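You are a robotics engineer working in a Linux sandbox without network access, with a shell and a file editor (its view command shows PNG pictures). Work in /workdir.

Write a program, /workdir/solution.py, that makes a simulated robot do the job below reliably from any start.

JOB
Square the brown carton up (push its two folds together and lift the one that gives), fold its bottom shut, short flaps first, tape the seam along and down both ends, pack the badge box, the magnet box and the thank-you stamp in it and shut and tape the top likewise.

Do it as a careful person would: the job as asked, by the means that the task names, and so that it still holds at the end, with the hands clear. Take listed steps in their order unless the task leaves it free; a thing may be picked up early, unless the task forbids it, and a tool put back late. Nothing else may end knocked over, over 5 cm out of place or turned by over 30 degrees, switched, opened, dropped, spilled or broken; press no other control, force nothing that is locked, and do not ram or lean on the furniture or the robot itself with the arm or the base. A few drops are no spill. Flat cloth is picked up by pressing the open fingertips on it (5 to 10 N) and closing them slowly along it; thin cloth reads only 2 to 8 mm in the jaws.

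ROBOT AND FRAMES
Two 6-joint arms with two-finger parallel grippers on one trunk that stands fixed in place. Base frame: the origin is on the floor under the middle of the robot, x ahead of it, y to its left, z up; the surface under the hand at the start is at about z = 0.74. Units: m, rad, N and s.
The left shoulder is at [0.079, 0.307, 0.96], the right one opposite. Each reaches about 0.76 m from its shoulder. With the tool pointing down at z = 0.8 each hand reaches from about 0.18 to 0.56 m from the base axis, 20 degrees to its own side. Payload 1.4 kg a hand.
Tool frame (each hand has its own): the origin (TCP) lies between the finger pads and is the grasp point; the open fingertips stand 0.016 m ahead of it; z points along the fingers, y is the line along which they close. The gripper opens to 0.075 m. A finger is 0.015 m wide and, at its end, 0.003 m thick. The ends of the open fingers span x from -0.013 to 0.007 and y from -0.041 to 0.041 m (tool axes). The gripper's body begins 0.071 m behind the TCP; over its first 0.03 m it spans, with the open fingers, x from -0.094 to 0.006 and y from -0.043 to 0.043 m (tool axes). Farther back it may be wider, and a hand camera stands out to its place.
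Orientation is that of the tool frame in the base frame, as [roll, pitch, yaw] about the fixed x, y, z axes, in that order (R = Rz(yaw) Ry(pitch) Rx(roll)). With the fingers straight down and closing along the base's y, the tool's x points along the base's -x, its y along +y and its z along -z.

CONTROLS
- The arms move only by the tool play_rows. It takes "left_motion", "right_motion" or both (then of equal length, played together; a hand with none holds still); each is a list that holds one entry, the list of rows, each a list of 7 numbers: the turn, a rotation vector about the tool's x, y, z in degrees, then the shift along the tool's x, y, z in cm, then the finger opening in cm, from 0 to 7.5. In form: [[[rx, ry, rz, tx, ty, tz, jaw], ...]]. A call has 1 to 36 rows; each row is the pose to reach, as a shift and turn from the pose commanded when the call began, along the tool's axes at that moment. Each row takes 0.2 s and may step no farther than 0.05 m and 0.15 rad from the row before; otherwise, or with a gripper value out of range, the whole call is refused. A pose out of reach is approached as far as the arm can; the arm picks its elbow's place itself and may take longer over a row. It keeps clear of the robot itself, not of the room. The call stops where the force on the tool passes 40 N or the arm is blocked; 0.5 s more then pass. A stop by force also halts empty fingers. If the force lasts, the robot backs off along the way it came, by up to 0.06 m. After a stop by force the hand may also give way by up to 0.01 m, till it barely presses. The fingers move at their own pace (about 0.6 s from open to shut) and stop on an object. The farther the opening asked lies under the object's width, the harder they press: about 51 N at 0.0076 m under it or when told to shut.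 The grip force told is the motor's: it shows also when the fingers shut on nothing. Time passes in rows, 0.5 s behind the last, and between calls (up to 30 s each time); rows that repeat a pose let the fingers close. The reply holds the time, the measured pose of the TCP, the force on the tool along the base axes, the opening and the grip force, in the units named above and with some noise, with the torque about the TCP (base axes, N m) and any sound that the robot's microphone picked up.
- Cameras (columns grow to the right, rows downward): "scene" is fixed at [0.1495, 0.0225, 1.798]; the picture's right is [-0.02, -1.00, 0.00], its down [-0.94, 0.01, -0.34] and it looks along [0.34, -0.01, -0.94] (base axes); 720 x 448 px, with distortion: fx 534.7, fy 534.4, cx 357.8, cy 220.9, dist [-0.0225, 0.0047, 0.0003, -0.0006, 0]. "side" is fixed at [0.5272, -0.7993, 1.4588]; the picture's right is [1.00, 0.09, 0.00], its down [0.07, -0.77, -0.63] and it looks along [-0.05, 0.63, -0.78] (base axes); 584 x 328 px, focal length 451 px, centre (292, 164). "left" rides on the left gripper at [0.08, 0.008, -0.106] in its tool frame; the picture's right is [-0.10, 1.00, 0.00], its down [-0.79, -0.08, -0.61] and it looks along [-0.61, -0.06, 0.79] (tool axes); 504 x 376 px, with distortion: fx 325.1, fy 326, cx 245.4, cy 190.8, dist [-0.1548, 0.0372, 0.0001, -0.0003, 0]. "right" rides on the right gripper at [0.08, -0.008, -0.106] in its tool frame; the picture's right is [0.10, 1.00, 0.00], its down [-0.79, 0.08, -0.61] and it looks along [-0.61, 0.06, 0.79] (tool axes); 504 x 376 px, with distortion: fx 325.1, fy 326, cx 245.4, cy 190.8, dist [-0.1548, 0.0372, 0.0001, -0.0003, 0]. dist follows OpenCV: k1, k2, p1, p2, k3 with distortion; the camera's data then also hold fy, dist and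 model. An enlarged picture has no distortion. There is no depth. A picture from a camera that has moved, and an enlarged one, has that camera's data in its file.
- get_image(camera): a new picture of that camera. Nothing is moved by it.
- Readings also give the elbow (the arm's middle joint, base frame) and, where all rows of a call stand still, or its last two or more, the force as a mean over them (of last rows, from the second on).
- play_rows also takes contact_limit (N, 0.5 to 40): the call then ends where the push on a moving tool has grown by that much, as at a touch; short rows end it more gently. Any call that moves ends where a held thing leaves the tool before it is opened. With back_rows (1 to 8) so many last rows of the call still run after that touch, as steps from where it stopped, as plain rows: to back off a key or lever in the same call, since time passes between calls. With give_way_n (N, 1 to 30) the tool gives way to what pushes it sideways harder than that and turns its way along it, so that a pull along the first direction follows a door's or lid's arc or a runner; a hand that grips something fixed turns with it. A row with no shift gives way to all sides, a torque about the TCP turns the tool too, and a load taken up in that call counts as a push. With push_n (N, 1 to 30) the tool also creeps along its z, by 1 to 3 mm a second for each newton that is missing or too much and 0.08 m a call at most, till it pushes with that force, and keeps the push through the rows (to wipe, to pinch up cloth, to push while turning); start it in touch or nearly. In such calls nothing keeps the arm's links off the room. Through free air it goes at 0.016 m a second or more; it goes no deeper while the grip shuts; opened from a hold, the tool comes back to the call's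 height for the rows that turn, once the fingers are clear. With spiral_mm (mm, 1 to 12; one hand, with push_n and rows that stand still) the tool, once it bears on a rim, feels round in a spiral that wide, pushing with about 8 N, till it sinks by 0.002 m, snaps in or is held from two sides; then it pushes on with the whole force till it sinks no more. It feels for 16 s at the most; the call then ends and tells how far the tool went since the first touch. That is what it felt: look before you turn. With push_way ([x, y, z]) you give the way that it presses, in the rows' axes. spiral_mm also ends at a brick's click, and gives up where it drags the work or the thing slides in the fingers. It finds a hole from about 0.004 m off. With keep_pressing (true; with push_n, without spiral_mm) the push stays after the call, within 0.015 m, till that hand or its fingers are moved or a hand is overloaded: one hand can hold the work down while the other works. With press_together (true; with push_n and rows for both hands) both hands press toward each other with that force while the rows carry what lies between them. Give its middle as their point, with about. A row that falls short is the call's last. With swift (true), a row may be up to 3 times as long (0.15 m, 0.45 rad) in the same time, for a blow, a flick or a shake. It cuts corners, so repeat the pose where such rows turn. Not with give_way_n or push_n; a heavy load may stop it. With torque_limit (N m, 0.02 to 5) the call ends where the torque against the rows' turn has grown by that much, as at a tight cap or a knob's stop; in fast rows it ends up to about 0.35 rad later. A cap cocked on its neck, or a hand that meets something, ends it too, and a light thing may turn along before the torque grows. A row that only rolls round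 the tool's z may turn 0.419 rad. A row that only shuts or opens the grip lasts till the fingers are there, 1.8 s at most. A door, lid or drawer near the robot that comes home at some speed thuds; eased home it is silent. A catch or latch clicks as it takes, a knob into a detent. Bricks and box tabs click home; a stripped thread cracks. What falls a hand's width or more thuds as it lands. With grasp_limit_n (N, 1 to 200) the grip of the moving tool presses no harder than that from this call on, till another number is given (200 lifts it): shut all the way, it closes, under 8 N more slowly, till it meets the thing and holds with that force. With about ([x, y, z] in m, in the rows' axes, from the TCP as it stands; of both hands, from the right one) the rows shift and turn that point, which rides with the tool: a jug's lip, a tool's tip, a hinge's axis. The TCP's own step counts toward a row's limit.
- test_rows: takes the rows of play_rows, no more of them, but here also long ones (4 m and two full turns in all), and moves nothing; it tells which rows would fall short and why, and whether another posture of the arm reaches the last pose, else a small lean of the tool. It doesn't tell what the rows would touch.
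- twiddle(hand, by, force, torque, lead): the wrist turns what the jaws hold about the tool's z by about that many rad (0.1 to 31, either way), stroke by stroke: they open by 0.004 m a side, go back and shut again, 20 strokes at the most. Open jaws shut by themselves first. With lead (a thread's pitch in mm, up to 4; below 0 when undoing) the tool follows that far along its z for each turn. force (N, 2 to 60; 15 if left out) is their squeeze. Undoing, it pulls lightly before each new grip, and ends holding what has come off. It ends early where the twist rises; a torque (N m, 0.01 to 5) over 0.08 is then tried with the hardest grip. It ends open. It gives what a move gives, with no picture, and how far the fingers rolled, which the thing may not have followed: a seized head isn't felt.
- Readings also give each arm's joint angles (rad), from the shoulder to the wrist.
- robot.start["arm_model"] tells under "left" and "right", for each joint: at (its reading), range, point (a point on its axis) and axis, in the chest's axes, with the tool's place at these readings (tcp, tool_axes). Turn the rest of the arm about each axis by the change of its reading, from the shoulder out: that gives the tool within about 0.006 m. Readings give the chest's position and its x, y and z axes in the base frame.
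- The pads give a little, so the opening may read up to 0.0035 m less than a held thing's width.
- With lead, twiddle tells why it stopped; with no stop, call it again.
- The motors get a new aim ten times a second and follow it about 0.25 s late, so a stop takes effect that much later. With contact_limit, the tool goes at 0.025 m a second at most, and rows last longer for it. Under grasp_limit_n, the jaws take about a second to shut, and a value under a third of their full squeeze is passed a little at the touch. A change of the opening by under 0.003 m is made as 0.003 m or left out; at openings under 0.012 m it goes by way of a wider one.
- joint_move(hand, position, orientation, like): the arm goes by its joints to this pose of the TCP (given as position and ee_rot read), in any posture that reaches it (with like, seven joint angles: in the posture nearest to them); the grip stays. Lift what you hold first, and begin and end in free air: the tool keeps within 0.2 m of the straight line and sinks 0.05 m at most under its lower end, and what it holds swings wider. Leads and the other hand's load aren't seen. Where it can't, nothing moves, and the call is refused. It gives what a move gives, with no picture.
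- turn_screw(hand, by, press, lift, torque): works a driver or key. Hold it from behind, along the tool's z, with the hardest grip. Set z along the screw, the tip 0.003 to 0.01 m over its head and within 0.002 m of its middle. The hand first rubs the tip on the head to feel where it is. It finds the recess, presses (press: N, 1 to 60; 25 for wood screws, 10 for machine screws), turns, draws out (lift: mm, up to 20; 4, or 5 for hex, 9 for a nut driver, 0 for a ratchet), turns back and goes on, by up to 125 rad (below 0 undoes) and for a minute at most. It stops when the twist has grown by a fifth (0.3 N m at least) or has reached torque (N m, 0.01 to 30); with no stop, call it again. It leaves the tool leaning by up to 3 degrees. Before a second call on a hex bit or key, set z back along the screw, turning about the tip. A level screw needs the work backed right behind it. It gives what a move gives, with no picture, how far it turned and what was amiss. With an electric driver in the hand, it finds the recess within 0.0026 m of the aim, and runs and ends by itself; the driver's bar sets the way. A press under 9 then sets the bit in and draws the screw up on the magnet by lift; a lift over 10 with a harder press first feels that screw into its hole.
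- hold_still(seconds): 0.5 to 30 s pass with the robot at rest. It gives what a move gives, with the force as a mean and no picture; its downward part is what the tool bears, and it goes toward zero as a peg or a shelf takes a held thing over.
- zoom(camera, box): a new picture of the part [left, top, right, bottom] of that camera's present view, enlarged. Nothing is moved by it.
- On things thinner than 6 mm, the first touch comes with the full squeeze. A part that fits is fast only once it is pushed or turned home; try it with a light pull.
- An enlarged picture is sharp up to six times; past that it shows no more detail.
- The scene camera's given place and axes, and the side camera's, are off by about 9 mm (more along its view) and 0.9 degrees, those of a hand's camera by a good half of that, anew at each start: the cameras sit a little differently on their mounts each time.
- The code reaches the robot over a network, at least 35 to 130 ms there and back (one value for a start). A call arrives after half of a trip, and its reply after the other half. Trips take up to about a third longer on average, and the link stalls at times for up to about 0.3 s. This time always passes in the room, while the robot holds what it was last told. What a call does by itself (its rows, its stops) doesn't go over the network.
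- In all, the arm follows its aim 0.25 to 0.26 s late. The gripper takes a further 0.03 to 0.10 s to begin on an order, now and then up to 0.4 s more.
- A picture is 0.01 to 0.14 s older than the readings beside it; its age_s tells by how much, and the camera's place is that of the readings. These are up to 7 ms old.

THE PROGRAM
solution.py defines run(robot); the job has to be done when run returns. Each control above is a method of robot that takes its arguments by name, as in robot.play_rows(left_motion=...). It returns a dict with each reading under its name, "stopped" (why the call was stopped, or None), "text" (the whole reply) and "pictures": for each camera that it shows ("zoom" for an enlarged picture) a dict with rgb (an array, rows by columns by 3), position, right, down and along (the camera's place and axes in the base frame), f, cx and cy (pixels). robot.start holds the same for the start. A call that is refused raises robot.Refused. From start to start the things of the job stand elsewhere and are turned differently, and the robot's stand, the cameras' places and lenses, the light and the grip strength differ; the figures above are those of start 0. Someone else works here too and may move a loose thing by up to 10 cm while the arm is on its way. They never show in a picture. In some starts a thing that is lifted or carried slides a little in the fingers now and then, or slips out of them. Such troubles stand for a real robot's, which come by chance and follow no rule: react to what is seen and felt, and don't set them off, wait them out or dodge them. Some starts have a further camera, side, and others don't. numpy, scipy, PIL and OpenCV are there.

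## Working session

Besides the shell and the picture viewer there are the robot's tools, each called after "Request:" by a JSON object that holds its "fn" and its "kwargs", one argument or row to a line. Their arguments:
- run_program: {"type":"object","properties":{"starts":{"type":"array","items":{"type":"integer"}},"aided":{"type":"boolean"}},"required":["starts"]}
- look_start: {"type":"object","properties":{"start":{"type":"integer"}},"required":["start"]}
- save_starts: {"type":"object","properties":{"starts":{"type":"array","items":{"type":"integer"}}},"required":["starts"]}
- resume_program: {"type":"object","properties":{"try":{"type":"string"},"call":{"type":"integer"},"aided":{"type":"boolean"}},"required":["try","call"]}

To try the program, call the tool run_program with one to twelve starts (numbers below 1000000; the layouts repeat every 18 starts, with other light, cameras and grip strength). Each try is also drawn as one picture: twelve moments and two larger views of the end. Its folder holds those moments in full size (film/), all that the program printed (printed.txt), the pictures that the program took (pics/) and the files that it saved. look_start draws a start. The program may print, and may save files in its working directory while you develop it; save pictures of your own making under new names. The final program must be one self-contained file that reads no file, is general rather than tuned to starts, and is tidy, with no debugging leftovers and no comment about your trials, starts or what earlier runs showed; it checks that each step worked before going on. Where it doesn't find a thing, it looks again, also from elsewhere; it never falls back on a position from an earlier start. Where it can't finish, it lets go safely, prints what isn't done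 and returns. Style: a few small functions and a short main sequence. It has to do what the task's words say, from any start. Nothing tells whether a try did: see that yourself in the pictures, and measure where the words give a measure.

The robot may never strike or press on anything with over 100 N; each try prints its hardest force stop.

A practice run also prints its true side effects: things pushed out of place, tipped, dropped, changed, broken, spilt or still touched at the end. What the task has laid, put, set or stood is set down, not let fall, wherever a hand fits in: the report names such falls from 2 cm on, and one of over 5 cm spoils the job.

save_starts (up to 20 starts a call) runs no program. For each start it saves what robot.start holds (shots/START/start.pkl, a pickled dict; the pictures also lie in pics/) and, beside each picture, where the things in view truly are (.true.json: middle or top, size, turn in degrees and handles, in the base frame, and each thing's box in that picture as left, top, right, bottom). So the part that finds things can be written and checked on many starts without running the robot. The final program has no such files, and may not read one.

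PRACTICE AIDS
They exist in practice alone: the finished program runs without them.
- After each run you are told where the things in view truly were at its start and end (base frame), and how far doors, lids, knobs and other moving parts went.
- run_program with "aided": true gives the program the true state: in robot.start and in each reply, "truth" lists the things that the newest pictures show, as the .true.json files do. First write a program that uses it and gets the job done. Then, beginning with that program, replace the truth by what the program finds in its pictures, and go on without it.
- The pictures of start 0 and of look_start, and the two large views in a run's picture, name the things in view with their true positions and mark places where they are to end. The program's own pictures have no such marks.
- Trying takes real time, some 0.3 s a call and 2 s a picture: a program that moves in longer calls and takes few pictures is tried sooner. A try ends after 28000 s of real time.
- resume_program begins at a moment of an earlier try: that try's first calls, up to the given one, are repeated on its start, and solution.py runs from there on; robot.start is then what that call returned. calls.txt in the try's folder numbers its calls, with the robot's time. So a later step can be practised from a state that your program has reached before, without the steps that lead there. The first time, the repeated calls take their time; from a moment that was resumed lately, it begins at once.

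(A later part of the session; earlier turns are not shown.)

```bash
cd /workdir; wc -l src/*; cat src/8_tape.py
```

```text
  393 src/1_base.py
  215 src/2_see.py
  141 src/3_look.py
  139 src/4_items.py
  128 src/5_square.py
  190 src/6_stand.py
   78 src/7_fold.py
  386 src/8_tape.py
   38 src/8_turn.py
   77 src/8_u_pack.py
   55 src/9_main.py
 1840 total


# ---- the tape gun

ROLLER = np.array([0.1415, -0.051, 0.003])
GUN_GRIP = np.array([-0.05, -0.017, 0]), frame(lean(X, 35), Y)
GUN_PARTS = np.array([cuboid([-0.09, -0.017, 0], np.eye(3), (0.127, 0.021, 0.028))]
                     + [cuboid([0.034, 0.008, 0], turn(angle * DEG * Z), (0.106, 0.014, 0.048))
                        for angle in range(0, 180, 15)])
GUN_NOSE = cuboid(ROLLER, np.eye(3), (0.026, 0.026, 0.05))[None]
CLEAR_SPOT = np.array([0.38, -0.48, TABLE])
Rest = namedtuple('Rest', 'roll pitch height')
RIGHT_SIDE_UP, UPSIDE_DOWN = Rest(0, 0, 0.029), Rest(180, -3, 0.027)
ON_EDGE = Rest(90, -6, 0.047), Rest(-90, -21, 0.049), Rest(-90, 48, 0.087)
RESTS = RIGHT_SIDE_UP, UPSIDE_DOWN, *ON_EDGE


def gun_turn(yaw, pitch, roll):
    return turn(yaw * Z) @ turn(pitch * DEG * Y) @ turn(roll * DEG * X)


def lying_gun(x, y, yaw, rest=RIGHT_SIDE_UP, parts=GUN_PARTS):
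    return [x, y, TABLE + rest.height] + parts @ gun_turn(yaw, rest.pitch, rest.roll).T


def gun_grasp(arm, place, R=GUN_GRIP[1].T, handle=ZERO):
    """The aim that holds the lying gun, rolled about its handle as far as the arm needs to reach it."""
    grip = lying_gun(*place, parts=GUN_GRIP[0])
    return arm.reachable(touch(grip, gun_turn(place[2], 0, roll) @ R.T, tip=handle)
                         for roll in sorted(range(-30, 31, 3), key=abs))


def teal_handle(view, place, rest=RIGHT_SIDE_UP, end=-0.145):
    """How much of the handle shows where it should, if the gun lies so."""
    handle = np.linspace([[end, -0.025, 0], [end, -0.009, 0]], [[-0.045, -0.025, 0], [-0.045, -0.009, 0]])
    return sample(view.mask('teal'), view.project(lying_gun(*place, rest, handle))).mean()


def spot_gun(view, near=np.array([0.42, -0.5]), span=0.3):
    place = spot(view, lying_gun, 'brown or teal', near, span, np.arange(-90, 91, 6) * DEG)
    return place if place is not None and teal_handle(view, place, end=-0.1) > 0.4 else None


def find_fallen_gun(rig):
    """The way in which the gun lies, and its x, y and yaw."""
    views, best = list(views_around(rig, rig.right)), []
    rig.rest()
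    for rest in RESTS:
        parts = np.concatenate([GUN_PARTS, GUN_NOSE]) if rest in ON_EDGE else GUN_PARTS
        shape, fits = partial(lying_gun, rest=rest, parts=parts), []
        refine = partial(fit, shape=shape, colour='brown or teal', doubt=[0.01, 0.01, 0.15], reaches=CLOSE, gap=0.005)
        for view, yaws in product(views, np.arange(-180, 180, 6).reshape(2, -1) * DEG):
            score, place = search(view, shape, 'brown or teal', np.array([0.4, -0.45]), 0.3, yaws)
            found = refine([view], guess=place)
            fits.append((score + found.seen + teal_handle(view, found.x, rest), found.x))
        score, place = max(fits, key=lambda found: found[0])
        best.append((score + 5 * refine(views, guess=place).seen, rest, place))
    score, rest, place = max(best, key=lambda found: found[0])
    note('fallen', rest[:2], place * [1000, 1000, 1 / DEG], np.round([f[0] for f in best], 2), D['T'].get('teal tape gun'))  #dev
    check(score > 2.4, 'the tape gun is nowhere to be seen')
    return rest, place


def take_handle(rig, way, force):
    """Begins a way that leads from above the gun to its handle, and closes the fingers on that."""
    check(way, 'the tape gun is out of reach')
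    rig.travel({rig.right: way[0]})
    rig.go(rig.right, way[1], step=0.015)
    rig.grip([rig.right], 0, rows=5, grasp_limit_n=force)
    check(0.015 < rig.right.gap < 0.037, 'the tape gun is not in the fingers')


def tip_gun(rig, rest, place):
    """Draws the gun that stands on edge to a clear spot, and tips it onto its side plate."""
    arm, hub = rig.right, gun_turn(place[2], rest.pitch, rest.roll)[:, 2]
    handle, edge = lying_gun(*place, rest, np.array([-0.08, -0.017, 0])), on_table(place) - 0.027 * hub

    def ways():
        for most, side, tilt in product((90, 45, 0), (1, -1), (20, 0, 40, -20)):
            R = frame(lean(heading(place[2]), tilt - rest.pitch / 2), side * hub)
            swing = turn(np.clip(-wrap(place[2]), -most * DEG, most * DEG) * Z)
            tipped = [Aim(CLEAR_SPOT + T @ (handle - edge) + up * Z, T @ R)
                      for angle, up in ((0, 0.012), (30, 0.004), (55, 0))
                      for T in [swing @ turn(angle * DEG * cross(hub, Z))]]
            yield [Aim(handle + 0.1 * Z, R, OPEN), Aim(handle, R), Aim(handle + 0.012 * Z, R), *tipped]

    way = arm.easiest(ways(), 0.08, -0.03, above=0.005)
    take_handle(rig, way, 200)
    rig.go(arm, *way[2:], step=0.015, swing=0.07)
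    let_go(rig, arm, arm.gap + 0.025)
    p, R = way[-1][:2]
    rig.go(arm, Aim(p - 0.05 * R[:, 2], R), Aim(p - 0.07 * R[:, 2] + 0.1 * Z, R), step=0.02)


def turn_gun(rig, rest, place):
    """Lifts the gun by the end of its handle, so loosely that it swings down, and lays it down right side up."""
    arm, across = rig.right, gun_turn(place[2], 0, rest.roll)[:, 1]
    end = lying_gun(*place, rest, np.array([-0.11, -0.017, 0]))
    laying = (0.13, 0.3), (0.13, 0.26), (0.06, 0.25), (-0.02, 0.21), (-0.08, 0.12), (-0.09, 0.031)

    def ways():
        for yaw, side, low, high in product(np.radians([0, 25, -25, 50, -50]), (1, -1), *[(0, 20, -20, 40, -40)] * 2):
            R, lifted = (frame(lean(heading(place[2]), tilt), side * across) for tilt in (low, high))
            arc = [Aim(CLEAR_SPOT + ahead * heading(yaw) + height * Z,
                       frame(lean(heading(yaw), 15 + 70 * height), side * heading(yaw + np.pi / 2)))
                   for ahead, height in laying]
            hanging = Aim(on_table(0.7 * end + 0.3 * CLEAR_SPOT, 0.3), lifted)
            yield [Aim(end + 0.1 * Z, R, OPEN), Aim(end, R), hanging, *arc]

    way = arm.easiest(ways(), 0.08, -0.03, above=0.005)
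    take_handle(rig, way, GENTLE)
    arm.taken_from, arm.weight, arm.weight_at = way[-1], 4.0, ZERO
    rig.go(arm, way[2], step=0.02, hold=0)
    rig.travel({arm: way[3]}, hold=2)
    rig.go(arm, *way[4:], step=0.015)
    arm.weight = 0.0
    let_go(rig, arm, OPEN)
    rig.shift({arm: 0.08 * Z})


def right_gun(rig):
    """Sees to it that the gun lies right side up and handy again after a mishap."""
    for _ in range(5):
        rest, place = find_fallen_gun(rig)
        if rest is RIGHT_SIDE_UP and abs(place[2]) < 65 * DEG and rig.right.ease([gun_grasp(rig.right, place)]) > -0.1:
            rig.places['tape gun'] = place
            return
        (tip_gun if rest in ON_EDGE else turn_gun)(rig, rest, place)
    raise Trouble('the tape gun could not be righted')


class Gun:
    """The tape gun in the right hand: its place and turn there, and where it belongs on the table."""

    def __init__(self, rig):
        self.rig, self.arm, self.twist = rig, rig.right, 4 * DEG
        self.p, self.R = -GUN_GRIP[0] @ GUN_GRIP[1], GUN_GRIP[1].T
        if rig.gun_astray:
            right_gun(rig)
        rig.gun_astray = True
        reach_for(rig, 'tape gun', self.arm, spot_gun, self.plan)
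        rig.grip([self.arm], 0, rows=4, grasp_limit_n=200)
        check(0.015 < self.arm.gap < 0.037, 'the tape gun is not in the fingers')
        self.home = rig.places.setdefault('gun home', rig.places['tape gun'])
        self.p = self.p + (self.arm.aim.p - self.arm.pose()[0]) @ self.arm.aim.R * [1, 0, 1]
        self.arm.weight, self.arm.weight_at = 5.0, self.p + self.R @ (0.008 * X)
        self.arm.taken_from = self.lying(self.home)
        grasp = self.lying(rig.places['tape gun'])
        rig.go(self.arm, self.arm.above(grasp, 0.03), self.arm.above(grasp, 0.15), step=0.02, hold=0)
        check(self.arm.gap < 0.027, 'the tape gun sits askew in the fingers')

    def plan(self, place):
        grasp = self.lying(place)
        return self.arm, (Aim(grasp.p - 0.1 * grasp.R[:, 2], grasp.R, OPEN), grasp)

    def lying(self, place):
        return gun_grasp(self.arm, place, self.R, self.p + self.R @ GUN_GRIP[0])

    def roller(self):
        return self.arm.point(self.p + self.R @ ROLLER)

    def over(self, box, u, z, slope, force=ZERO, v=0.0):
        """The aim that has the roller at u and z by the seam, with the handle raised by slope towards the robot."""
        yaw = box.place[2] + np.interp(u, [-0.1, 0.122], [self.twist, -5 * DEG])
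        R = turn(yaw * Z) @ turn(slope * DEG * Y) @ turn(90 * DEG * X)
        return touch(box.at(u, v, z), R @ self.R.T, force, tip=self.p + self.R @ ROLLER)

    def choose_twist(self, box):
        """Twists the gun just enough for the wrist to reach the near wall; more brings the camera to the shoulder."""
        for self.twist in np.arange(9) * DEG:
            if self.arm.motors(self.over(box, -END, DEPTH, 41, 5.5 * box.u))[1] > 0.07:
                return

    def measure(self):
        """Holds the gun low over bare table and finds how it has come to sit in the fingers."""
        self.rig.travel({self.arm: self.over(Box([0.41, -0.25, 17 * DEG], 0.8), 0, 0, 48)}, hold=2)
        p, R = self.arm.pose()

        def held(*x):
            turned = turn(self.R @ x[3:]) @ self.R
            return self.p + self.R @ (GUN_GRIP[0] + x[:3]) - turned @ GUN_GRIP[0], turned

        def shape(*x):
            return p + (held(*x)[0] + GUN_PARTS @ held(*x)[1].T) @ R.T

        found = fit([self.rig.overview(p, 0.45)], shape, 'brown or teal', np.zeros(6),
                    [0.005, 0.004, 0.005, 0.02, 0.08, 0.02], (0.025, 0.02, 0.012, 0.006, 0.004, 0.003), gap=0.005)
        note('held', np.round(found.x * ([1000] * 3 + [1 / DEG] * 3), 1), round(found.seen, 2), round(found.matched, 2))  #dev
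        check(self.arm.gap > 0.015, 'the tape gun has slipped')
        if found.seen > 0.35 and found.matched > 0.6:
            self.p, self.R = held(*found.x * [0, 0, 1, 0, 1, 0])
            self.arm.taken_from = self.lying(self.home)


# ---- taping

END, TOP, DEPTH = 0.126, 0.013, -0.064
FAR_STRAY = -0.0055  # The stretched arm carries the gun left of where it reads.
FINGER_EDGE = TIP + 0.004 * X


def pressing(box, u, z, force, yaw, tilt):
    """The left hand's open fingers on the top, one each side of the seam."""
    towards = turn(-yaw * DEG * Z) @ box.u
    return touch(box.at(u, 0, z), frame(lean(towards, tilt), cross(Z, towards)), -force * Z, OPEN, FINGER_EDGE)


def hold_flaps(rig, box):
    """Presses both long flaps shut near the robot's end, and then leans the hand out of the gun's way."""
    arm, hand, shifts = rig.left, partial(pressing, box, -0.04), [rig.flap_shift]

    def on_flaps(angle):
        """The hand turns as it goes down, so that its fingertips come in towards the seam with the flaps."""
        apart = min((WIDTH / 2 - 0.055 * np.sin(angle * DEG)) / 0.039, 0.97)
        force = np.interp(angle, [min(np.mean(box.long_flaps), 82), 90], [0, 14])
        return hand(0.002 + 0.055 * np.cos(angle * DEG), force, np.arccos(apart) / DEG, 20)

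    rig.travel({arm: hand(0.09, 0, 14, 20)})
    rig.go(arm, on_flaps(10)._replace(p=on_flaps(10).p + shifts[0]), step=0.015)
    rig.settle([arm])
    for aims in ([*map(on_flaps, (42, 50, 58, 66))], [*map(on_flaps, (74, 82, 90))], [hand(0.002, 15, 60, 30)],
                 [hand(0.002, 16, 60, 40)], [hand(0.002, 18, 60, 49)]):
        rig.go(arm, *(aim._replace(p=aim.p + shifts[-1]) for aim in aims), step=0.007, swing=0.07)
        miss = aims[-1].p + aims[-1].R @ FINGER_EDGE - arm.point(FINGER_EDGE)
        shifts.append(np.clip(shifts[-1] + 0.6 * miss, -0.01, 0.01) * [1, 1, 0])
        rig.flap_shift = shifts[1]  # A finger that misses its flap lets the other flap push the hand aside.
        check(abs(miss[2]) < 0.015 and abs(miss @ box.v) < 0.017, 'the long flaps do not go down')


def leave_flaps(rig, box):
    p, R = rig.left.pose()
    rig.go(rig.left, Aim(p + 0.006 * box.v + 0.016 * Z, R), rows=3, hold=0)
    rig.go(rig.left, Aim(p + 0.1 * box.v + 0.025 * Z, R), Aim(p + 0.22 * box.v + 0.08 * (box.u + Z), R), hold=0)


def hold_far_end(rig, box):
    rig.travel({rig.left: pressing(box, 0.04, 0.06, 0, 42, 26)})
    for z, force in (0.03, 0), (0.012, 0), (0.001, 4), (0.001, 19):
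        rig.go(rig.left, pressing(box, 0.04, z, force, 42, 26), step=0.015, rows=2)
        check(rig.left.point(FINGER_EDGE)[2] < box.c[2] + z + 0.012, 'a long flap has come up')


class Taping:
    """Guides the gun's roller round the carton. It rolls freely, so it may not press on the corners."""

    def __init__(self, rig, gun, box):
        self.rig, self.gun, self.box = rig, gun, box
        self.drag, self.hand, self.felt = ZERO, None, None

    def roll(self, u, z, slope, normal=ZERO, force=0.0, tolerance=0.008, give=0.03):
        """Rolls on to u and z, pressing on the face with this normal, which is then taken to be where it is felt."""
        rig, box, v = self.rig, self.box, np.interp(u, [0.09, 0.12], [-0.002, FAR_STRAY])
        for _ in range(5):
            self.drag = self.drag - (self.drag @ normal) * normal
            leg = {rig.right: self.gun.over(box, u, z, slope, self.drag - force * normal, v)}
            if self.hand:
                leg[rig.left] = self.hand._replace(wrench=self.hand.wrench + np.r_[force * self.brace, ZERO])
            rig.move([leg], step=0.006 if force else 0.012, swing=0.05, rows=2)
            check(rig.right.gap > 0.015, 'the tape gun has slipped')
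            note('gun', self.gun, box, round(1000 * u), round(1000 * z), round(force, 1), np.round([box.u, box.v, Z] @ self.drag, 1))  #dev
            miss = box.at(u, v, z) - self.gun.roller()
            beyond = miss @ normal
            stray = miss - beyond * normal
            check(abs(beyond) < give, 'the roller does not bear on the carton')
            box.c = box.c - beyond * normal
            if abs(beyond) < 0.003:
                self.drag = np.clip(self.drag + 60 * stray, -2, 2)
            if norm(stray) < tolerance:
                break
        check(norm(stray) < 0.015, 'the roller does not follow the carton')

    def glide(self, u, z, slope, tolerance=0.012):
        self.drag = 0.5 * self.drag
        self.roll(u, z, slope, tolerance=tolerance)

    def follow(self):
        """Looks where the carton has got to, allowing for how much farther than seen the far wall was felt."""
        seen = follow_box(self.rig, self.box)
        if seen:
            if self.felt is None:
                self.felt = np.clip(0.75 * (self.box.c - seen.c) @ seen.u, -0.008, 0.012)
            seen.c = seen.c + self.felt * seen.u
            self.box = seen

    def far_wall(self):
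        rig, gun, box = self.rig, self.gun, self.box
        rig.go(gun.arm, gun.over(box, 0.09, 0.04, 62), step=0.02, hold=0)
        self.roll(0.09, TOP, 62, Z, 2)
        rig.go(gun.arm, gun.over(box, 0.09, 0.04, 62), gun.over(box, 0.15, 0.04, 68),
               gun.over(box, 0.147, DEPTH, 80, v=FAR_STRAY), step=0.02, swing=0.07, hold=0)
        self.hand, self.brace = rig.left.aim, 0.45 * box.u
        self.glide(END + 0.01, DEPTH, 80, 0.005)
        self.roll(END, DEPTH, 80, box.u, 2)
        self.roll(END, DEPTH, 80, box.u, 5)
        self.drag = self.drag + 0.7 * Z
        for z, slope in ((-0.051, 79), (-0.038, 76), (-0.025, 72), (-0.013, 68)):
            self.roll(END, z, slope, box.u, 5, 0.005)
        self.glide(END + 0.003, -0.008, 66)
        self.hand = None
        self.glide(END + 0.003, 0.026, 62)
        self.glide(0.1, 0.024, 62, 0.004)
        self.roll(0.1, TOP, 62, Z, 2.5, 0.004)

    def seam(self, start, end):
        for u in np.linspace(start, end, 1 + int((start - end) / 0.012)):
            self.roll(u, TOP, np.interp(u, [-0.1, 0.06], [53, 62]), Z, np.interp(u, [0.03, 0.06], [7, 10]))

    def near_wall(self):
        rig, box = self.rig, self.box
        hold_far_end(rig, box)
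        self.gun.choose_twist(box)
        with suppress(Trouble):  # It may run over the corner by itself.
            self.roll(-0.098, TOP, 52, Z, 6, 0.003, give=0.008)
            self.glide(-0.098, TOP + 0.004, 52)
            self.glide(-END - 0.012, TOP + 0.004, 48, 0.008)
        self.glide(-END - 0.01, -0.017, 42, 0.004)
        self.hand, self.brace = rig.left.aim, -0.45 * box.u
        self.roll(-END, -0.017, 41, -box.u, 2.5, 0.004)
        for z in np.linspace(-0.017, DEPTH, 5):
            with suppress(OutOfReach):
                self.roll(-END, z, 41, -box.u, 5.5, 0.005)

    def cut(self):
        """Tips the gun until the blade cuts, and takes it away."""
        rig, gun, box = self.rig, self.gun, self.box
        rig.heard.clear()
        with suppress(Trouble):
            for slope in (48, 53, 58, 63):
                self.roll(-END - 0.0008 * (slope - 46), DEPTH, slope, -box.u, 5, 0.014)
                if 'snap' in ' '.join(rig.heard):
                    break
        rig.move([{rig.left: self.hand, gun.arm: gun.over(box, -0.148, DEPTH, slope)}], step=0.006, rows=3, hold=0)
        rig.move([{rig.left: Aim(self.hand.p + 0.01 * Z, self.hand.R), gun.arm: gun.over(box, -0.15, -0.01, 57)},
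                  {rig.left: Aim(self.hand.p + 0.06 * Z, self.hand.R), gun.arm: gun.over(box, -0.145, 0.04, 60)}],
                 step=0.02, hold=0)


def lay_tape(rig, gun):
    box = find_box(rig)
    hold_flaps(rig, box)
    box = follow_box(rig, box)
    check(box and (np.abs(box.place - WORK_PLACES[rig.upright]) < [0.02, 0.025, 7 * DEG]).all(), 'the carton has moved')
    gun.measure()
    rig.travel({gun.arm: gun.over(box, 0.06, 0.06, 50, v=-0.2)}, {gun.arm: gun.over(box, 0.09, 0.08, 55, v=-0.1)})
    taping = Taping(rig, gun, box)
    taping.far_wall()
    taping.seam(0.1, 0.075)
    leave_flaps(rig, box)
    taping.follow()
    taping.seam(0.062, -0.09)
    taping.follow()
    taping.near_wall()
    taping.cut()
    rig.rest()


def bare_length(view, box, start, end):
    """How much of the line from start to end looks like the card beside it, and so has no tape on it."""
    line = np.linspace(start, end, int(norm(end - start) / 0.002))[:, None]
    colours = np.dstack([view.warm, 2 * view.green, 0.7 * np.log(view.light)]).astype(np.float32)
    band = line + np.outer(np.linspace(-0.01, 0.01, 9), box.v)
    middle, *sides = (np.median(sample(colours, view.project(band + v * box.v)), 1) for v in (0, 0.05, -0.05))
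    contrast = np.linalg.norm(np.maximum(middle - sides, [-np.inf, -np.inf, 0]), axis=2).min(0)
    return 0.002 * (contrast < 0.08).sum()


def check_tape(rig):
    """Looks at the seam from above, and at each end with a hand's camera."""
    box = find_box(rig)
    bare = [bare_length(rig.overview(box.c, 0.35), box, box.at(-0.106, 0, 0), box.at(0.106, 0, 0))]
    walls = {arm: box.at(arm.side * (LENGTH / 2 + CARD), 0, 0) for arm in rig.arms}
    rig.travel({arm: gaze(wall - 0.03 * Z, box.at(arm.side * 0.21, arm.side * 0.15, 0.11), 30)
                for arm, wall in walls.items()}, hold=1)
    bare += [bare_length(rig.look(arm), box, wall - 0.008 * Z, wall - 0.044 * Z) for arm, wall in walls.items()]
    rig.rest()
    note('bare', np.round(bare, 3))  #dev
    check(max(bare) < 0.007, 'the tape has a gap')


def tape(rig):
    """Tapes the far end, the seam and the near end in one run, and puts the gun back."""
    fold_long_flaps(rig)
    lay_tape(rig, Gun(rig))
    put_back(rig, rig.right)
    rig.places['tape gun'], rig.gun_astray = rig.places.pop('gun home'), False
    check_tape(rig)
```

```bash
cd /workdir; cat dev/off2.py; cat dev/x_gun.py; cat src/1_base.py
```

```text
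import glob,os,json,pickle,sys,time
if os.path.exists('/workdir/v/m.png'): os.remove('/workdir/v/m.png')
for f in sorted(glob.glob('/workdir/src/[0-8]_*.py')): exec(compile(open(f).read(),f,'exec'))
np.set_printoptions(precision=3,suppress=True,linewidth=200)
def loadpic(f):
    c=json.load(open(f[:-4]+'.json')); c['rgb']=np.ascontiguousarray(cv2.imread(f)[...,::-1]); return c
def mkview(f,table=None):
    c=loadpic(f); v=View(c,table); v.rgb=cv2.undistort(c['rgb'],v.K,np.array(c['dist'],float)) if c.get('dist') else c['rgb']; return v
def draw(v,B,pose=None,scale=1,full=False,col=(255,0,0),im=None):
    im=cv2.resize(v.rgb,None,fx=scale,fy=scale) if im is None else im
    if B is None: return im
    if full:
        for b in v.project(B,pose):
            for i,j in EDGES: cv2.line(im,*[tuple(np.clip(np.round((b[k]+0.5)*scale-0.5),-9999,9999).astype(int).tolist()) for k in(i,j)],col,1)
    else:
        for q in outline(v,B,pose,0.005)[1]: cv2.circle(im,tuple(np.round((q+0.5)*scale-0.5).astype(int).tolist()),1,col,-1)
    return im
def sheet(ims,cols,w,out='/workdir/v/m.png',ar=0.72):
    h=int(w*ar); S=np.zeros((h*((len(ims)+cols-1)//cols),w*cols,3),np.uint8)
    for i,im in enumerate(ims):
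        k=min(w/im.shape[1],h/im.shape[0]); im=cv2.resize(im,None,fx=k,fy=k,interpolation=cv2.INTER_AREA)[:h,:w]; S[i//cols*h:i//cols*h+im.shape[0],i%cols*w:i%cols*w+im.shape[1]]=im
    cv2.imwrite(out,S[...,::-1])
def true_flat(T):
    P=[];Q=[]
    for k,q in(('c',(-0.075,0)),('c back wall',(0.075,0)),('c left wall',(-0.11,0)),('c back top flap',(0.075,0.0888)),('c back bottom flap',(0.075,-0.0888)),('c front top flap',(-0.075,0.0888)),('c front bottom flap',(-0.075,-0.0888)),('c left top flap',(-0.11,0.085)),('c left bottom flap',(-0.11,-0.085))):
        if k in T: P.append(T[k]['centre'][:2]); Q.append((q[1],-q[0]))
    P=np.array(P);Q=np.array(Q); zp=(P-P.mean(0))@[1,1j]; zq=(Q-Q.mean(0))@[1,1j]; yaw=np.angle((zp*zq.conj()).sum())
    return np.array((*(P.mean(0)-turn(yaw*Z)[:2,:2]@Q.mean(0)),yaw))
LAY=pickle.load(open('/workdir/dev/lay.pkl','rb'))
def rundir(r):
    r,*st=str(r).split(':'); return glob.glob('/workdir/runs/%03d_start%s'%(int(r),st[0] if st else '*'))[0]
def views(r,who=None,cam=None):
    d=rundir(r); P=pickle.load(open(d+'/pics.pkl','rb'))
    fs=sorted([f for f in glob.glob(d+'/pics/*.png') if not os.path.basename(f).startswith('000')],key=lambda f:int(os.path.basename(f).split('_')[0]))[-len(P):]
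    out=[]
    for f,e in zip(fs,P):
        if (who is None or e['who'] in who.split()) and (cam is None or any(f.endswith(c+'.png') for c in cam.split())): out.append((f,e))
    return out
def getview(fe):
    f,e=fe; v=mkview(f,e['table']); v.p,v.R=e['p'],e['R']; v.e=e; v.name=f"#{e['n']} {os.path.basename(f)[:-4]}"; return v
def masks(v,colour='brown'): return (np.dstack([v.mask(colour),v.mask('table')*0.4,v.mask('table')])*255).astype(np.uint8)
def label(im,t): im=im.copy(); cv2.putText(im,t,(4,im.shape[1]//22),0,im.shape[1]/700,(255,255,0),max(1,im.shape[1]//400)); return im
def rigof(r,step):
    d,state,name=pickle.loads(pickle.load(open(rundir(r)+'/snaps.pkl','rb'))[step][1]); A=Arm('left',1),Arm('right',-1)
    for a,st in zip(A,state['arms']): a.__dict__.update(st); a.aim=Aim(*a.aim)
    return A,state

def regun(rig):
    D['n']=CALL
    for arm in rig.arms: rig.swing(arm, arm.home)
    right_gun(rig)
CALL=223
"""Squares up a flat carton, folds and tapes its bottom, turns it over, packs it, and folds and tapes its top."""
from collections import namedtuple
from contextlib import suppress
from functools import partial
from itertools import product

import cv2
import numpy as np
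from scipy.spatial.transform import Rotation

X, Y, Z = np.eye(3)
ZERO = np.zeros(3)
DEG = np.pi / 180
TABLE = 0.74


class Trouble(Exception):
    """A step did not go as planned."""


class OutOfReach(Trouble):
    """An arm has stopped short of where it was sent."""


def check(condition, trouble):
    if not condition:
        raise Trouble(trouble)


# ---- geometry

def turn(vector):
    return cv2.Rodrigues(np.asarray(vector, float))[0]


def turn_of(R):
    return cv2.Rodrigues(R)[0].ravel()


def norm(vector):
    return float(np.linalg.norm(vector))


def unit(vector):
    return np.asarray(vector, float) / norm(vector)


def cross(a, b):
    return np.array([a[1] * b[2] - a[2] * b[1], a[2] * b[0] - a[0] * b[2], a[0] * b[1] - a[1] * b[0]])


def heading(yaw):
    return np.array([np.cos(yaw), np.sin(yaw), 0])


def wrap(angle, period=2 * np.pi):
    return (angle + period / 2) % period - period / 2


def frame(z, y):
    """The tool orientation that points along z and closes as nearly as it can along y."""
    z = unit(z)
    y = unit(y - z * (y @ z))
    return np.column_stack([cross(y, z), y, z])


def lean(towards, degrees):
    """Straight down, tipped towards a level direction."""
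    return unit(towards) * np.sin(degrees * DEG) - Z * np.cos(degrees * DEG)


def between(a, b, share):
    return a[0] + (b[0] - a[0]) * share, a[1] @ turn(turn_of(a[1].T @ b[1]) * share)


# ---- the arms

Aim = namedtuple('Aim', 'p R jaw wrench', defaults=(None, np.zeros(6)))
OPEN = 0.075
TIP = np.array([0, 0, 0.016])
HAND_OUTLINE = np.array([[0.1, 0, -0.106], [-0.094, 0.043, -0.071], [-0.094, -0.043, -0.071], [0.006, 0.043, -0.071],
                         [0.006, -0.043, -0.071], [-0.044, 0.04, -0.166], [-0.044, -0.04, -0.166]])
JOINT_LOW = np.array([-2.583, -1.536, 0.035, -1.536, 0.035, -2.059])
JOINT_HIGH = np.array([3.019, 2.059, 3.054, 1.536, 3.107, 2.059])
JOINT_STIFFNESS = np.array([80, 80, 80, 10, 10, 10])
JOINT_FRICTION = np.radians([0.3, 1.3, 1.0, 1.2, 0.95, 0.85])
JOINT_FLEX = np.radians([0.03, 0.05, 0.1, 0.35, 0.6, 1.3])
# How far an arm may differ from its readings: joint zeros, joint flex, shoulder place and turn, camera place and turn.
ARM_DOUBT = np.r_[np.radians([0.7, 1, 1, 3, 1.2, 2]), 0.5 * JOINT_FLEX, [0.008] * 3, [0.007] * 3, [0.004] * 3,
                  [0.006] * 3]
WRIST = np.array([0.044, 0, 0.1663])
FLANGE = turn(-90 * DEG * X)
UPPER_ARM, FOREARM, ELBOW_BEND = 0.264, np.hypot(0.06, 0.245), np.arctan2(0.06, 0.245)


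def touch(point, R, force=ZERO, jaw=None, tip=TIP):
    """The aim that brings the tool's point tip to point and pushes with force there."""
    lever = R @ tip
    return Aim(point - lever, R, jaw, np.r_[force, cross(lever, force)])


def platform_room(p, R):
    """How far a hand is clear of the robot's platform, and the way that leads out of it."""
    points = p + HAND_OUTLINE @ R.T
    rooms = np.column_stack([points[:, 0] - 0.173, np.abs(points[:, 1]) - 0.43, points[:, 2] - 0.869])
    tightest = rooms[rooms.max(1).argmin()]
    return tightest.max(), np.eye(3)[tightest.argmax()] * [1, np.sign(p[1]), 1]


class Arm:
    """One arm: its kinematics, how it truly deviates from them, and what it was last told."""

    def __init__(self, name, side):
        self.name, self.side = name, side
        self.mirror = np.diag([1.0, -side, 1.0])
        self.shoulder = np.array([0.06, 0.3 * side, 0.96])
        self.home = Aim(np.array([0.28, 0.38 * side, 1.06]), frame(lean(X, 25), Y))
        self.error = np.zeros(len(ARM_DOUBT))
        self.weight, self.weight_at, self.taken_from = 0.0, ZERO, None
        self.lead = np.zeros(6)
        self.read = self.sent = self.aim = self.gap = None

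    def chain(self, q):
        """The ideal tool pose at these joint angles, with the joints' places and axes."""
        R = turn(q[0] * Z)
        places, axes = [ZERO, 0.02 * R[:, 0]], [Z] + [R[:, 1]] * 3
        for angle, link in zip(q[1:4], ([0, 0, UPPER_ARM], [-0.06, 0, 0.245], [0, 0, 0.074])):
            R = R @ turn(angle * Y)
            places.append(places[-1] + R @ link)
        axes.append(R[:, 0])
        R = R @ turn(q[4] * X)
        axes.append(R[:, 1])
        R = self.mirror @ R @ turn(q[5] * Y) @ FLANGE @ self.mirror
        places = np.array(places + places[-1:]) @ self.mirror + self.shoulder
        return places[-1] + R @ WRIST, R, places, -self.side * np.array(axes) @ self.mirror

    def solve(self, p, R):
        """The ideal joint angles for a tool pose, and how far the arm is from full stretch, where it shakes."""
        w = self.mirror @ (p - R @ WRIST - self.shoulder)
        q1 = np.arctan2(w[1], w[0])
        M = turn(-q1 * Z) @ self.mirror @ R @ self.mirror
        q5, pitch = np.arccos(np.clip(M[1, 2], -1, 1)), (np.arctan2(M[0, 2], M[2, 2]) + 1) % (2 * np.pi) - 1
        M = (turn(pitch * Y) @ turn(q5 * X)).T @ M @ FLANGE.T
        out, up = np.hypot(w[0], w[1]) - 0.02 - 0.074 * np.sin(pitch), w[2] - 0.074 * np.cos(pitch)
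        cosine = (out ** 2 + up ** 2 - UPPER_ARM ** 2 - FOREARM ** 2) / (2 * UPPER_ARM * FOREARM)
        bend = np.arccos(np.clip(cosine, -1, 1))
        q2 = np.arctan2(out, up) - np.arctan2(FOREARM * np.sin(bend), UPPER_ARM + FOREARM * np.cos(bend))
        q3 = bend + ELBOW_BEND
        q = np.array([q1, q2, q3, pitch - q2 - q3, q5, np.arctan2(M[0, 2], M[0, 0])])
        return q, UPPER_ARM + FOREARM - np.hypot(out, up)

    def torques(self, q, wrench):
        """Joint torques from the arm's own weight, and those that carry its load and push with wrench."""
        p, R, places, axes = self.chain(q)
        centres = np.array([ZERO, (places[1] + places[2]) / 2, (places[2] + places[3]) / 2, (places[3] + places[4]) / 2,
                            places[4] + 0.02 * R[:, 2], p + R @ [-0.03, 0, -0.09]])
        weights = 9.81 * np.array([[0], [1.2], [1.0], [0.45], [0.4], [0.7]])
        levers = np.cumsum((weights * centres)[::-1], 0)[::-1] - np.cumsum(weights[::-1], 0)[::-1] * places
        force = wrench[:3] + self.weight * Z
        moment = wrench[3:] + cross(R @ self.weight_at, self.weight * Z)
        return (axes * np.cross(levers, -Z)).sum(1), (axes * (np.cross(p - places, force) + moment)).sum(1)

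    def slack(self, q, wrench, error):
        """How far the links stand from the motors' angles."""
        own, work = self.torques(q, wrench)
        return error[:6] + (JOINT_FLEX + error[6:12]) * (own - work)

    def actual(self, q, wrench, error):
        """The true tool pose at these motor angles."""
        p, R = self.chain(q + self.slack(q, wrench, error))[:2]
        tilt = turn(error[15:18])
        return self.shoulder + error[12:15] + tilt @ (p - self.shoulder), tilt @ R

    def motors(self, aim):
        """The motor angles that truly reach an aim, and the room left to the arm's limits."""
        tilt = turn(-self.error[15:18])
        q, reach = self.solve(self.shoulder + tilt @ (aim.p - self.shoulder - self.error[12:15]), tilt @ aim.R)
        q = q - self.slack(q, aim.wrench, self.error)
        return q, min((q - JOINT_LOW).min(), (JOINT_HIGH - q).min(), 20 * (reach - 0.009))

    def ease(self, aims, above=0.0):
        """How comfortably these aims can be reached, clear of the table and the robot's platform."""
        rooms = []
        for aim in aims:
            q, room = self.motors(aim)
            lowest = (aim.p + HAND_OUTLINE @ aim.R.T)[:, 2].min()
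            rooms += [room, 8 * platform_room(*self.command(q, aim.wrench))[0], 8 * (lowest - TABLE - above)]
        return min(rooms)

    def easiest(self, plans, enough=0.15, least=-np.inf, above=0.0):
        """The first of these lists of aims that is easy enough, or else the easiest; None if all are too hard."""
        best = None
        for plan in plans:
            ease = self.ease(plan, above)
            if ease > least:
                best, least = plan, ease
            if ease >= enough:
                break
        return best

    def reachable(self, aims):
        """The first of these aims that is within reach, or else the one that is most nearly so."""
        return max(aims, key=lambda aim: min(self.motors(aim)[1], 0))

    def above(self, aim, height):
        """An aim higher up; and nearer the shoulder, if the arm is stretched."""
        inwards = unit((self.shoulder - aim.p) * [1, 1, 0])
        return self.reachable(Aim(aim.p + height * (Z + slant * inwards), aim.R) for slant in (0, 0.6))

    def pose(self):
        return self.actual(self.read, self.aim.wrench, self.error)

    def point(self, tip=TIP):
        p, R = self.pose()
        return p + R @ tip

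    def command(self, q, wrench):
        """The pose to ask for, so that the soft, sticky joints come to q and push with wrench."""
        q = q + self.lead + self.torques(q, wrench)[1] / JOINT_STIFFNESS
        return self.chain(np.clip(q, JOINT_LOW + 0.005, JOINT_HIGH - 0.005))[:2]

    def row(self, q, wrench, jaw):
        p, R = self.command(q, wrench)
        room, way_out = platform_room(p, R)
        return p - min(room, 0) * way_out, R, jaw

    def rows_to(self, aim, step, swing):
        joints = np.abs(self.motors(aim)[0] - self.motors(self.aim)[0]).max()
        angle = norm(turn_of(self.aim.R.T @ aim.R))
        return int(np.ceil(max(norm(aim.p - self.aim.p) / step, angle / swing, joints / 0.2)))

    def track(self, aim, count, by_joints):
        """The rows that lead to an aim, each a little ahead of the joints' friction."""
        start, aim = self.aim, aim._replace(jaw=self.aim.jaw if aim.jaw is None else aim.jaw)
        first = previous = self.motors(start)[0]
        last, rows = self.motors(aim)[0], []
        for share in np.arange(1, count + 1) / count:
            wrench = start.wrench + (aim.wrench - start.wrench) * share
            q, room = self.motors(Aim(*between(start, aim, share), None, wrench))
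            if by_joints or room < -0.05 or np.abs(q - previous).max() > 0.6:
                q = first + (last - first) * share
            self.lead = np.clip(self.lead + 6 * (q - previous), np.minimum(self.lead, -JOINT_FRICTION),
                                np.maximum(self.lead, JOINT_FRICTION))
            rows.append(self.row(q, wrench, aim.jaw))
            previous = q
        self.aim = aim
        return rows

    def nudge(self):
        """Rows that take out what the joints' friction has left of the way to the aim."""
        q = self.motors(self.aim)[0]
        miss = q - self.read
        pull = self.lead + miss
        lead = np.where((pull * miss > 0) & (np.abs(pull) > 0.7 * JOINT_FRICTION), pull,
                        0.9 * JOINT_FRICTION * np.sign(miss))
        self.lead = np.where(np.abs(miss) > 0.12 * JOINT_FRICTION, lead, self.lead)
        return [self.row(q, self.aim.wrench, self.aim.jaw)] * 2

    def forget_aim(self):
        """Takes the place where the arm stands as its aim."""
        self.sent, self.lead = self.chain(self.read)[:2], np.zeros(6)
        self.aim = Aim(*self.actual(self.read, np.zeros(6), self.error), self.aim.jaw if self.aim else self.gap)


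class Rig:
    """The robot's two arms and its cameras, and what is known of the things on the table."""

    def __init__(self, robot):
        self.robot = robot
        self.left, self.right = self.arms = Arm('left', 1), Arm('right', -1)
        self.scene_error = np.zeros(6)
        self.table_colour, self.heard, self.places = {}, [], {}
        self.upright, self.short_flaps, self.flap_shift, self.packed, self.gun_astray = False, 0, ZERO, [], False
        self.scene = View(robot.start['pictures']['scene'])
        self.take_in(robot.start)
        for arm in self.arms:
            arm.forget_aim()

    def take_in(self, reply):
        for arm in self.arms:
            R = Rotation.from_euler('xyz', reply[arm.name + '_ee_rot']).as_matrix()
            joints = np.array(reply[arm.name + '_joint angles'])[[0, 1, 3, 4, 5, 6]]
            solved = arm.solve(np.array(reply[arm.name + '_position']), R)[0]
            arm.read = solved if np.abs(solved - joints).max() < 0.006 else joints
            arm.gap = reply[arm.name + '_finger_gap']
        self.heard.append(str(reply.get('heard', '')))

    def send(self, plan, **options):
        """Plays rows of (position, orientation, jaw) for each arm in plan."""
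        rows, last = {arm: [] for arm in plan}, {arm: arm.sent for arm in plan}
        for goals in zip(*plan.values()):
            count = 1 + int(max(max(norm(p - last[arm][0]) / 0.048, norm(turn_of(last[arm][1].T @ R)) / 0.145)
                                for arm, (p, R, _) in zip(plan, goals)))
            for arm, goal in zip(plan, goals):
                rows[arm] += [(*between(last[arm], goal, (i + 1) / count), goal[2]) for i in range(count)]
                last[arm] = goal
        total = len(next(iter(rows.values())))
        for part in np.array_split(np.arange(total), -(-total // 36)):
            motions = {}
            for arm in plan:
                p0, R0 = arm.sent
                motions[arm.name + '_motion'] = [[
                    np.r_[turn_of(R0.T @ R) / DEG, 100 * R0.T @ (p - p0), np.clip(100 * jaw, 0, 7.5)].tolist()
                    for p, R, jaw in rows[arm][part[0]:part[-1] + 1]]]
                arm.sent = rows[arm][part[-1]][:2]
            reply = self.robot.play_rows(**motions, **options)
            self.take_in(reply)
            short = next((key for key in reply if 'out of reach' in key), None)
            if reply['stopped'] or short:
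                for arm in self.arms if reply['stopped'] else plan:
                    arm.forget_aim()
                    with suppress(self.robot.Refused):
                        self.swing(arm, arm.aim)
                raise Trouble(reply['stopped']) if reply['stopped'] else OutOfReach(short)

    def move(self, legs, step=0.03, swing=0.1, rows=1, hold=1, by_joints=False):
        """Moves through legs, each a dict that gives some arms their next aim."""
        plan = {arm: [] for leg in legs for arm in leg}
        for leg in legs:
            count = max(rows, *(arm.rows_to(aim, step, swing) for arm, aim in leg.items()))
            for arm in plan:
                plan[arm] += arm.track(leg.get(arm, arm.aim), count, by_joints)
        self.send({arm: rows + rows[-1:] * hold for arm, rows in plan.items()})

    def go(self, arm, *aims, **pace):
        self.move([{arm: aim} for aim in aims], **pace)

    def travel(self, *legs, hold=0):
        self.move(legs, step=0.045, swing=0.14, hold=hold, by_joints=True)

    def swing(self, arm, aim):
        """Lets the robot find its own way through free air; this also renews what the arm was last told."""
        q, arm.lead = arm.motors(aim)[0], np.zeros(6)
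        p, R = arm.command(q, aim.wrench)
        reply = self.robot.joint_move(hand=arm.name, position=p.tolist(), like=np.insert(q, 2, 0).tolist(),
                                      orientation=Rotation.from_matrix(R).as_euler('xyz').tolist())
        arm.sent, arm.aim = (p, R), aim._replace(jaw=arm.aim.jaw)
        self.take_in(reply)

    def withdraw(self):
        """Stops pushing, and lifts the hands clear of whatever they were at."""
        poses = {arm: arm.pose() for arm in self.arms if norm(arm.aim.p - arm.home.p) > 0.01}
        height = max([0.02] + [0.98 - p[2] for p, _ in poses.values()])
        for back, up in ((0, 0), (0.02, 0.02), (0.02, height)) if poses else ():
            with suppress(Trouble):
                self.move([{arm: Aim(p - back * R[:, 2] + up * Z, R) for arm, (p, R) in poses.items()}], rows=3)

    def shift(self, shifts, **pace):
        """Moves arms by so much from their aims, pushing no more."""
        self.move([{arm: Aim(arm.aim.p + by, arm.aim.R) for arm, by in shifts.items()}], **{'hold': 0, **pace})

    def grip(self, arms, jaw, rows=3, **options):
        for arm in arms:
            arm.aim = arm.aim._replace(jaw=jaw)
        for _ in range(2):
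            with suppress(OutOfReach):
                return self.send({arm: [(*arm.sent, jaw)] * rows for arm in arms}, **options)

    def settle(self, arms, tolerance=0.002):
        for _ in range(2):
            plan = {arm: arm.nudge() for arm in arms
                    if norm(arm.pose()[0] - arm.aim.p) > tolerance and arm.motors(arm.aim)[1] > -0.15}
            if plan:
                self.send(plan)

    def span(self):
        return norm(self.left.point() - self.right.point())

    def rest(self):
        """Brings the hands up and aside, out of the scene camera's way."""
        leg = {arm: arm.home for arm in self.arms if norm(arm.aim.p - arm.home.p) > 0.01}
        if leg:
            self.travel(leg)

    def look(self, arm):
        """A picture from a hand's camera."""
        view = View(self.robot.get_image(camera=arm.name)['pictures'][arm.name], self.table_colour.get(arm.name))
        self.table_colour[arm.name] = view.table
        view.ride_on(arm)
        return view

    def overview(self, point=None, size=0.5):
        """A picture from the scene camera, enlarged around point if one is given."""
        if point is None:
            picture = self.robot.get_image(camera='scene')['pictures']['scene']
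        else:
            middle, half = self.scene.project(point), self.scene.K[0, 0] * size / 2 / norm(point - self.scene.p)
            box = np.clip([middle - half, middle + half], 0, self.scene.warm.shape[::-1]).ravel()
            picture = self.robot.zoom(camera='scene', box=[int(edge) for edge in box])['pictures']['zoom']
        view = View(picture, self.scene.table)
        view.p, view.R = view.placed(self.scene_error)
        return view
```

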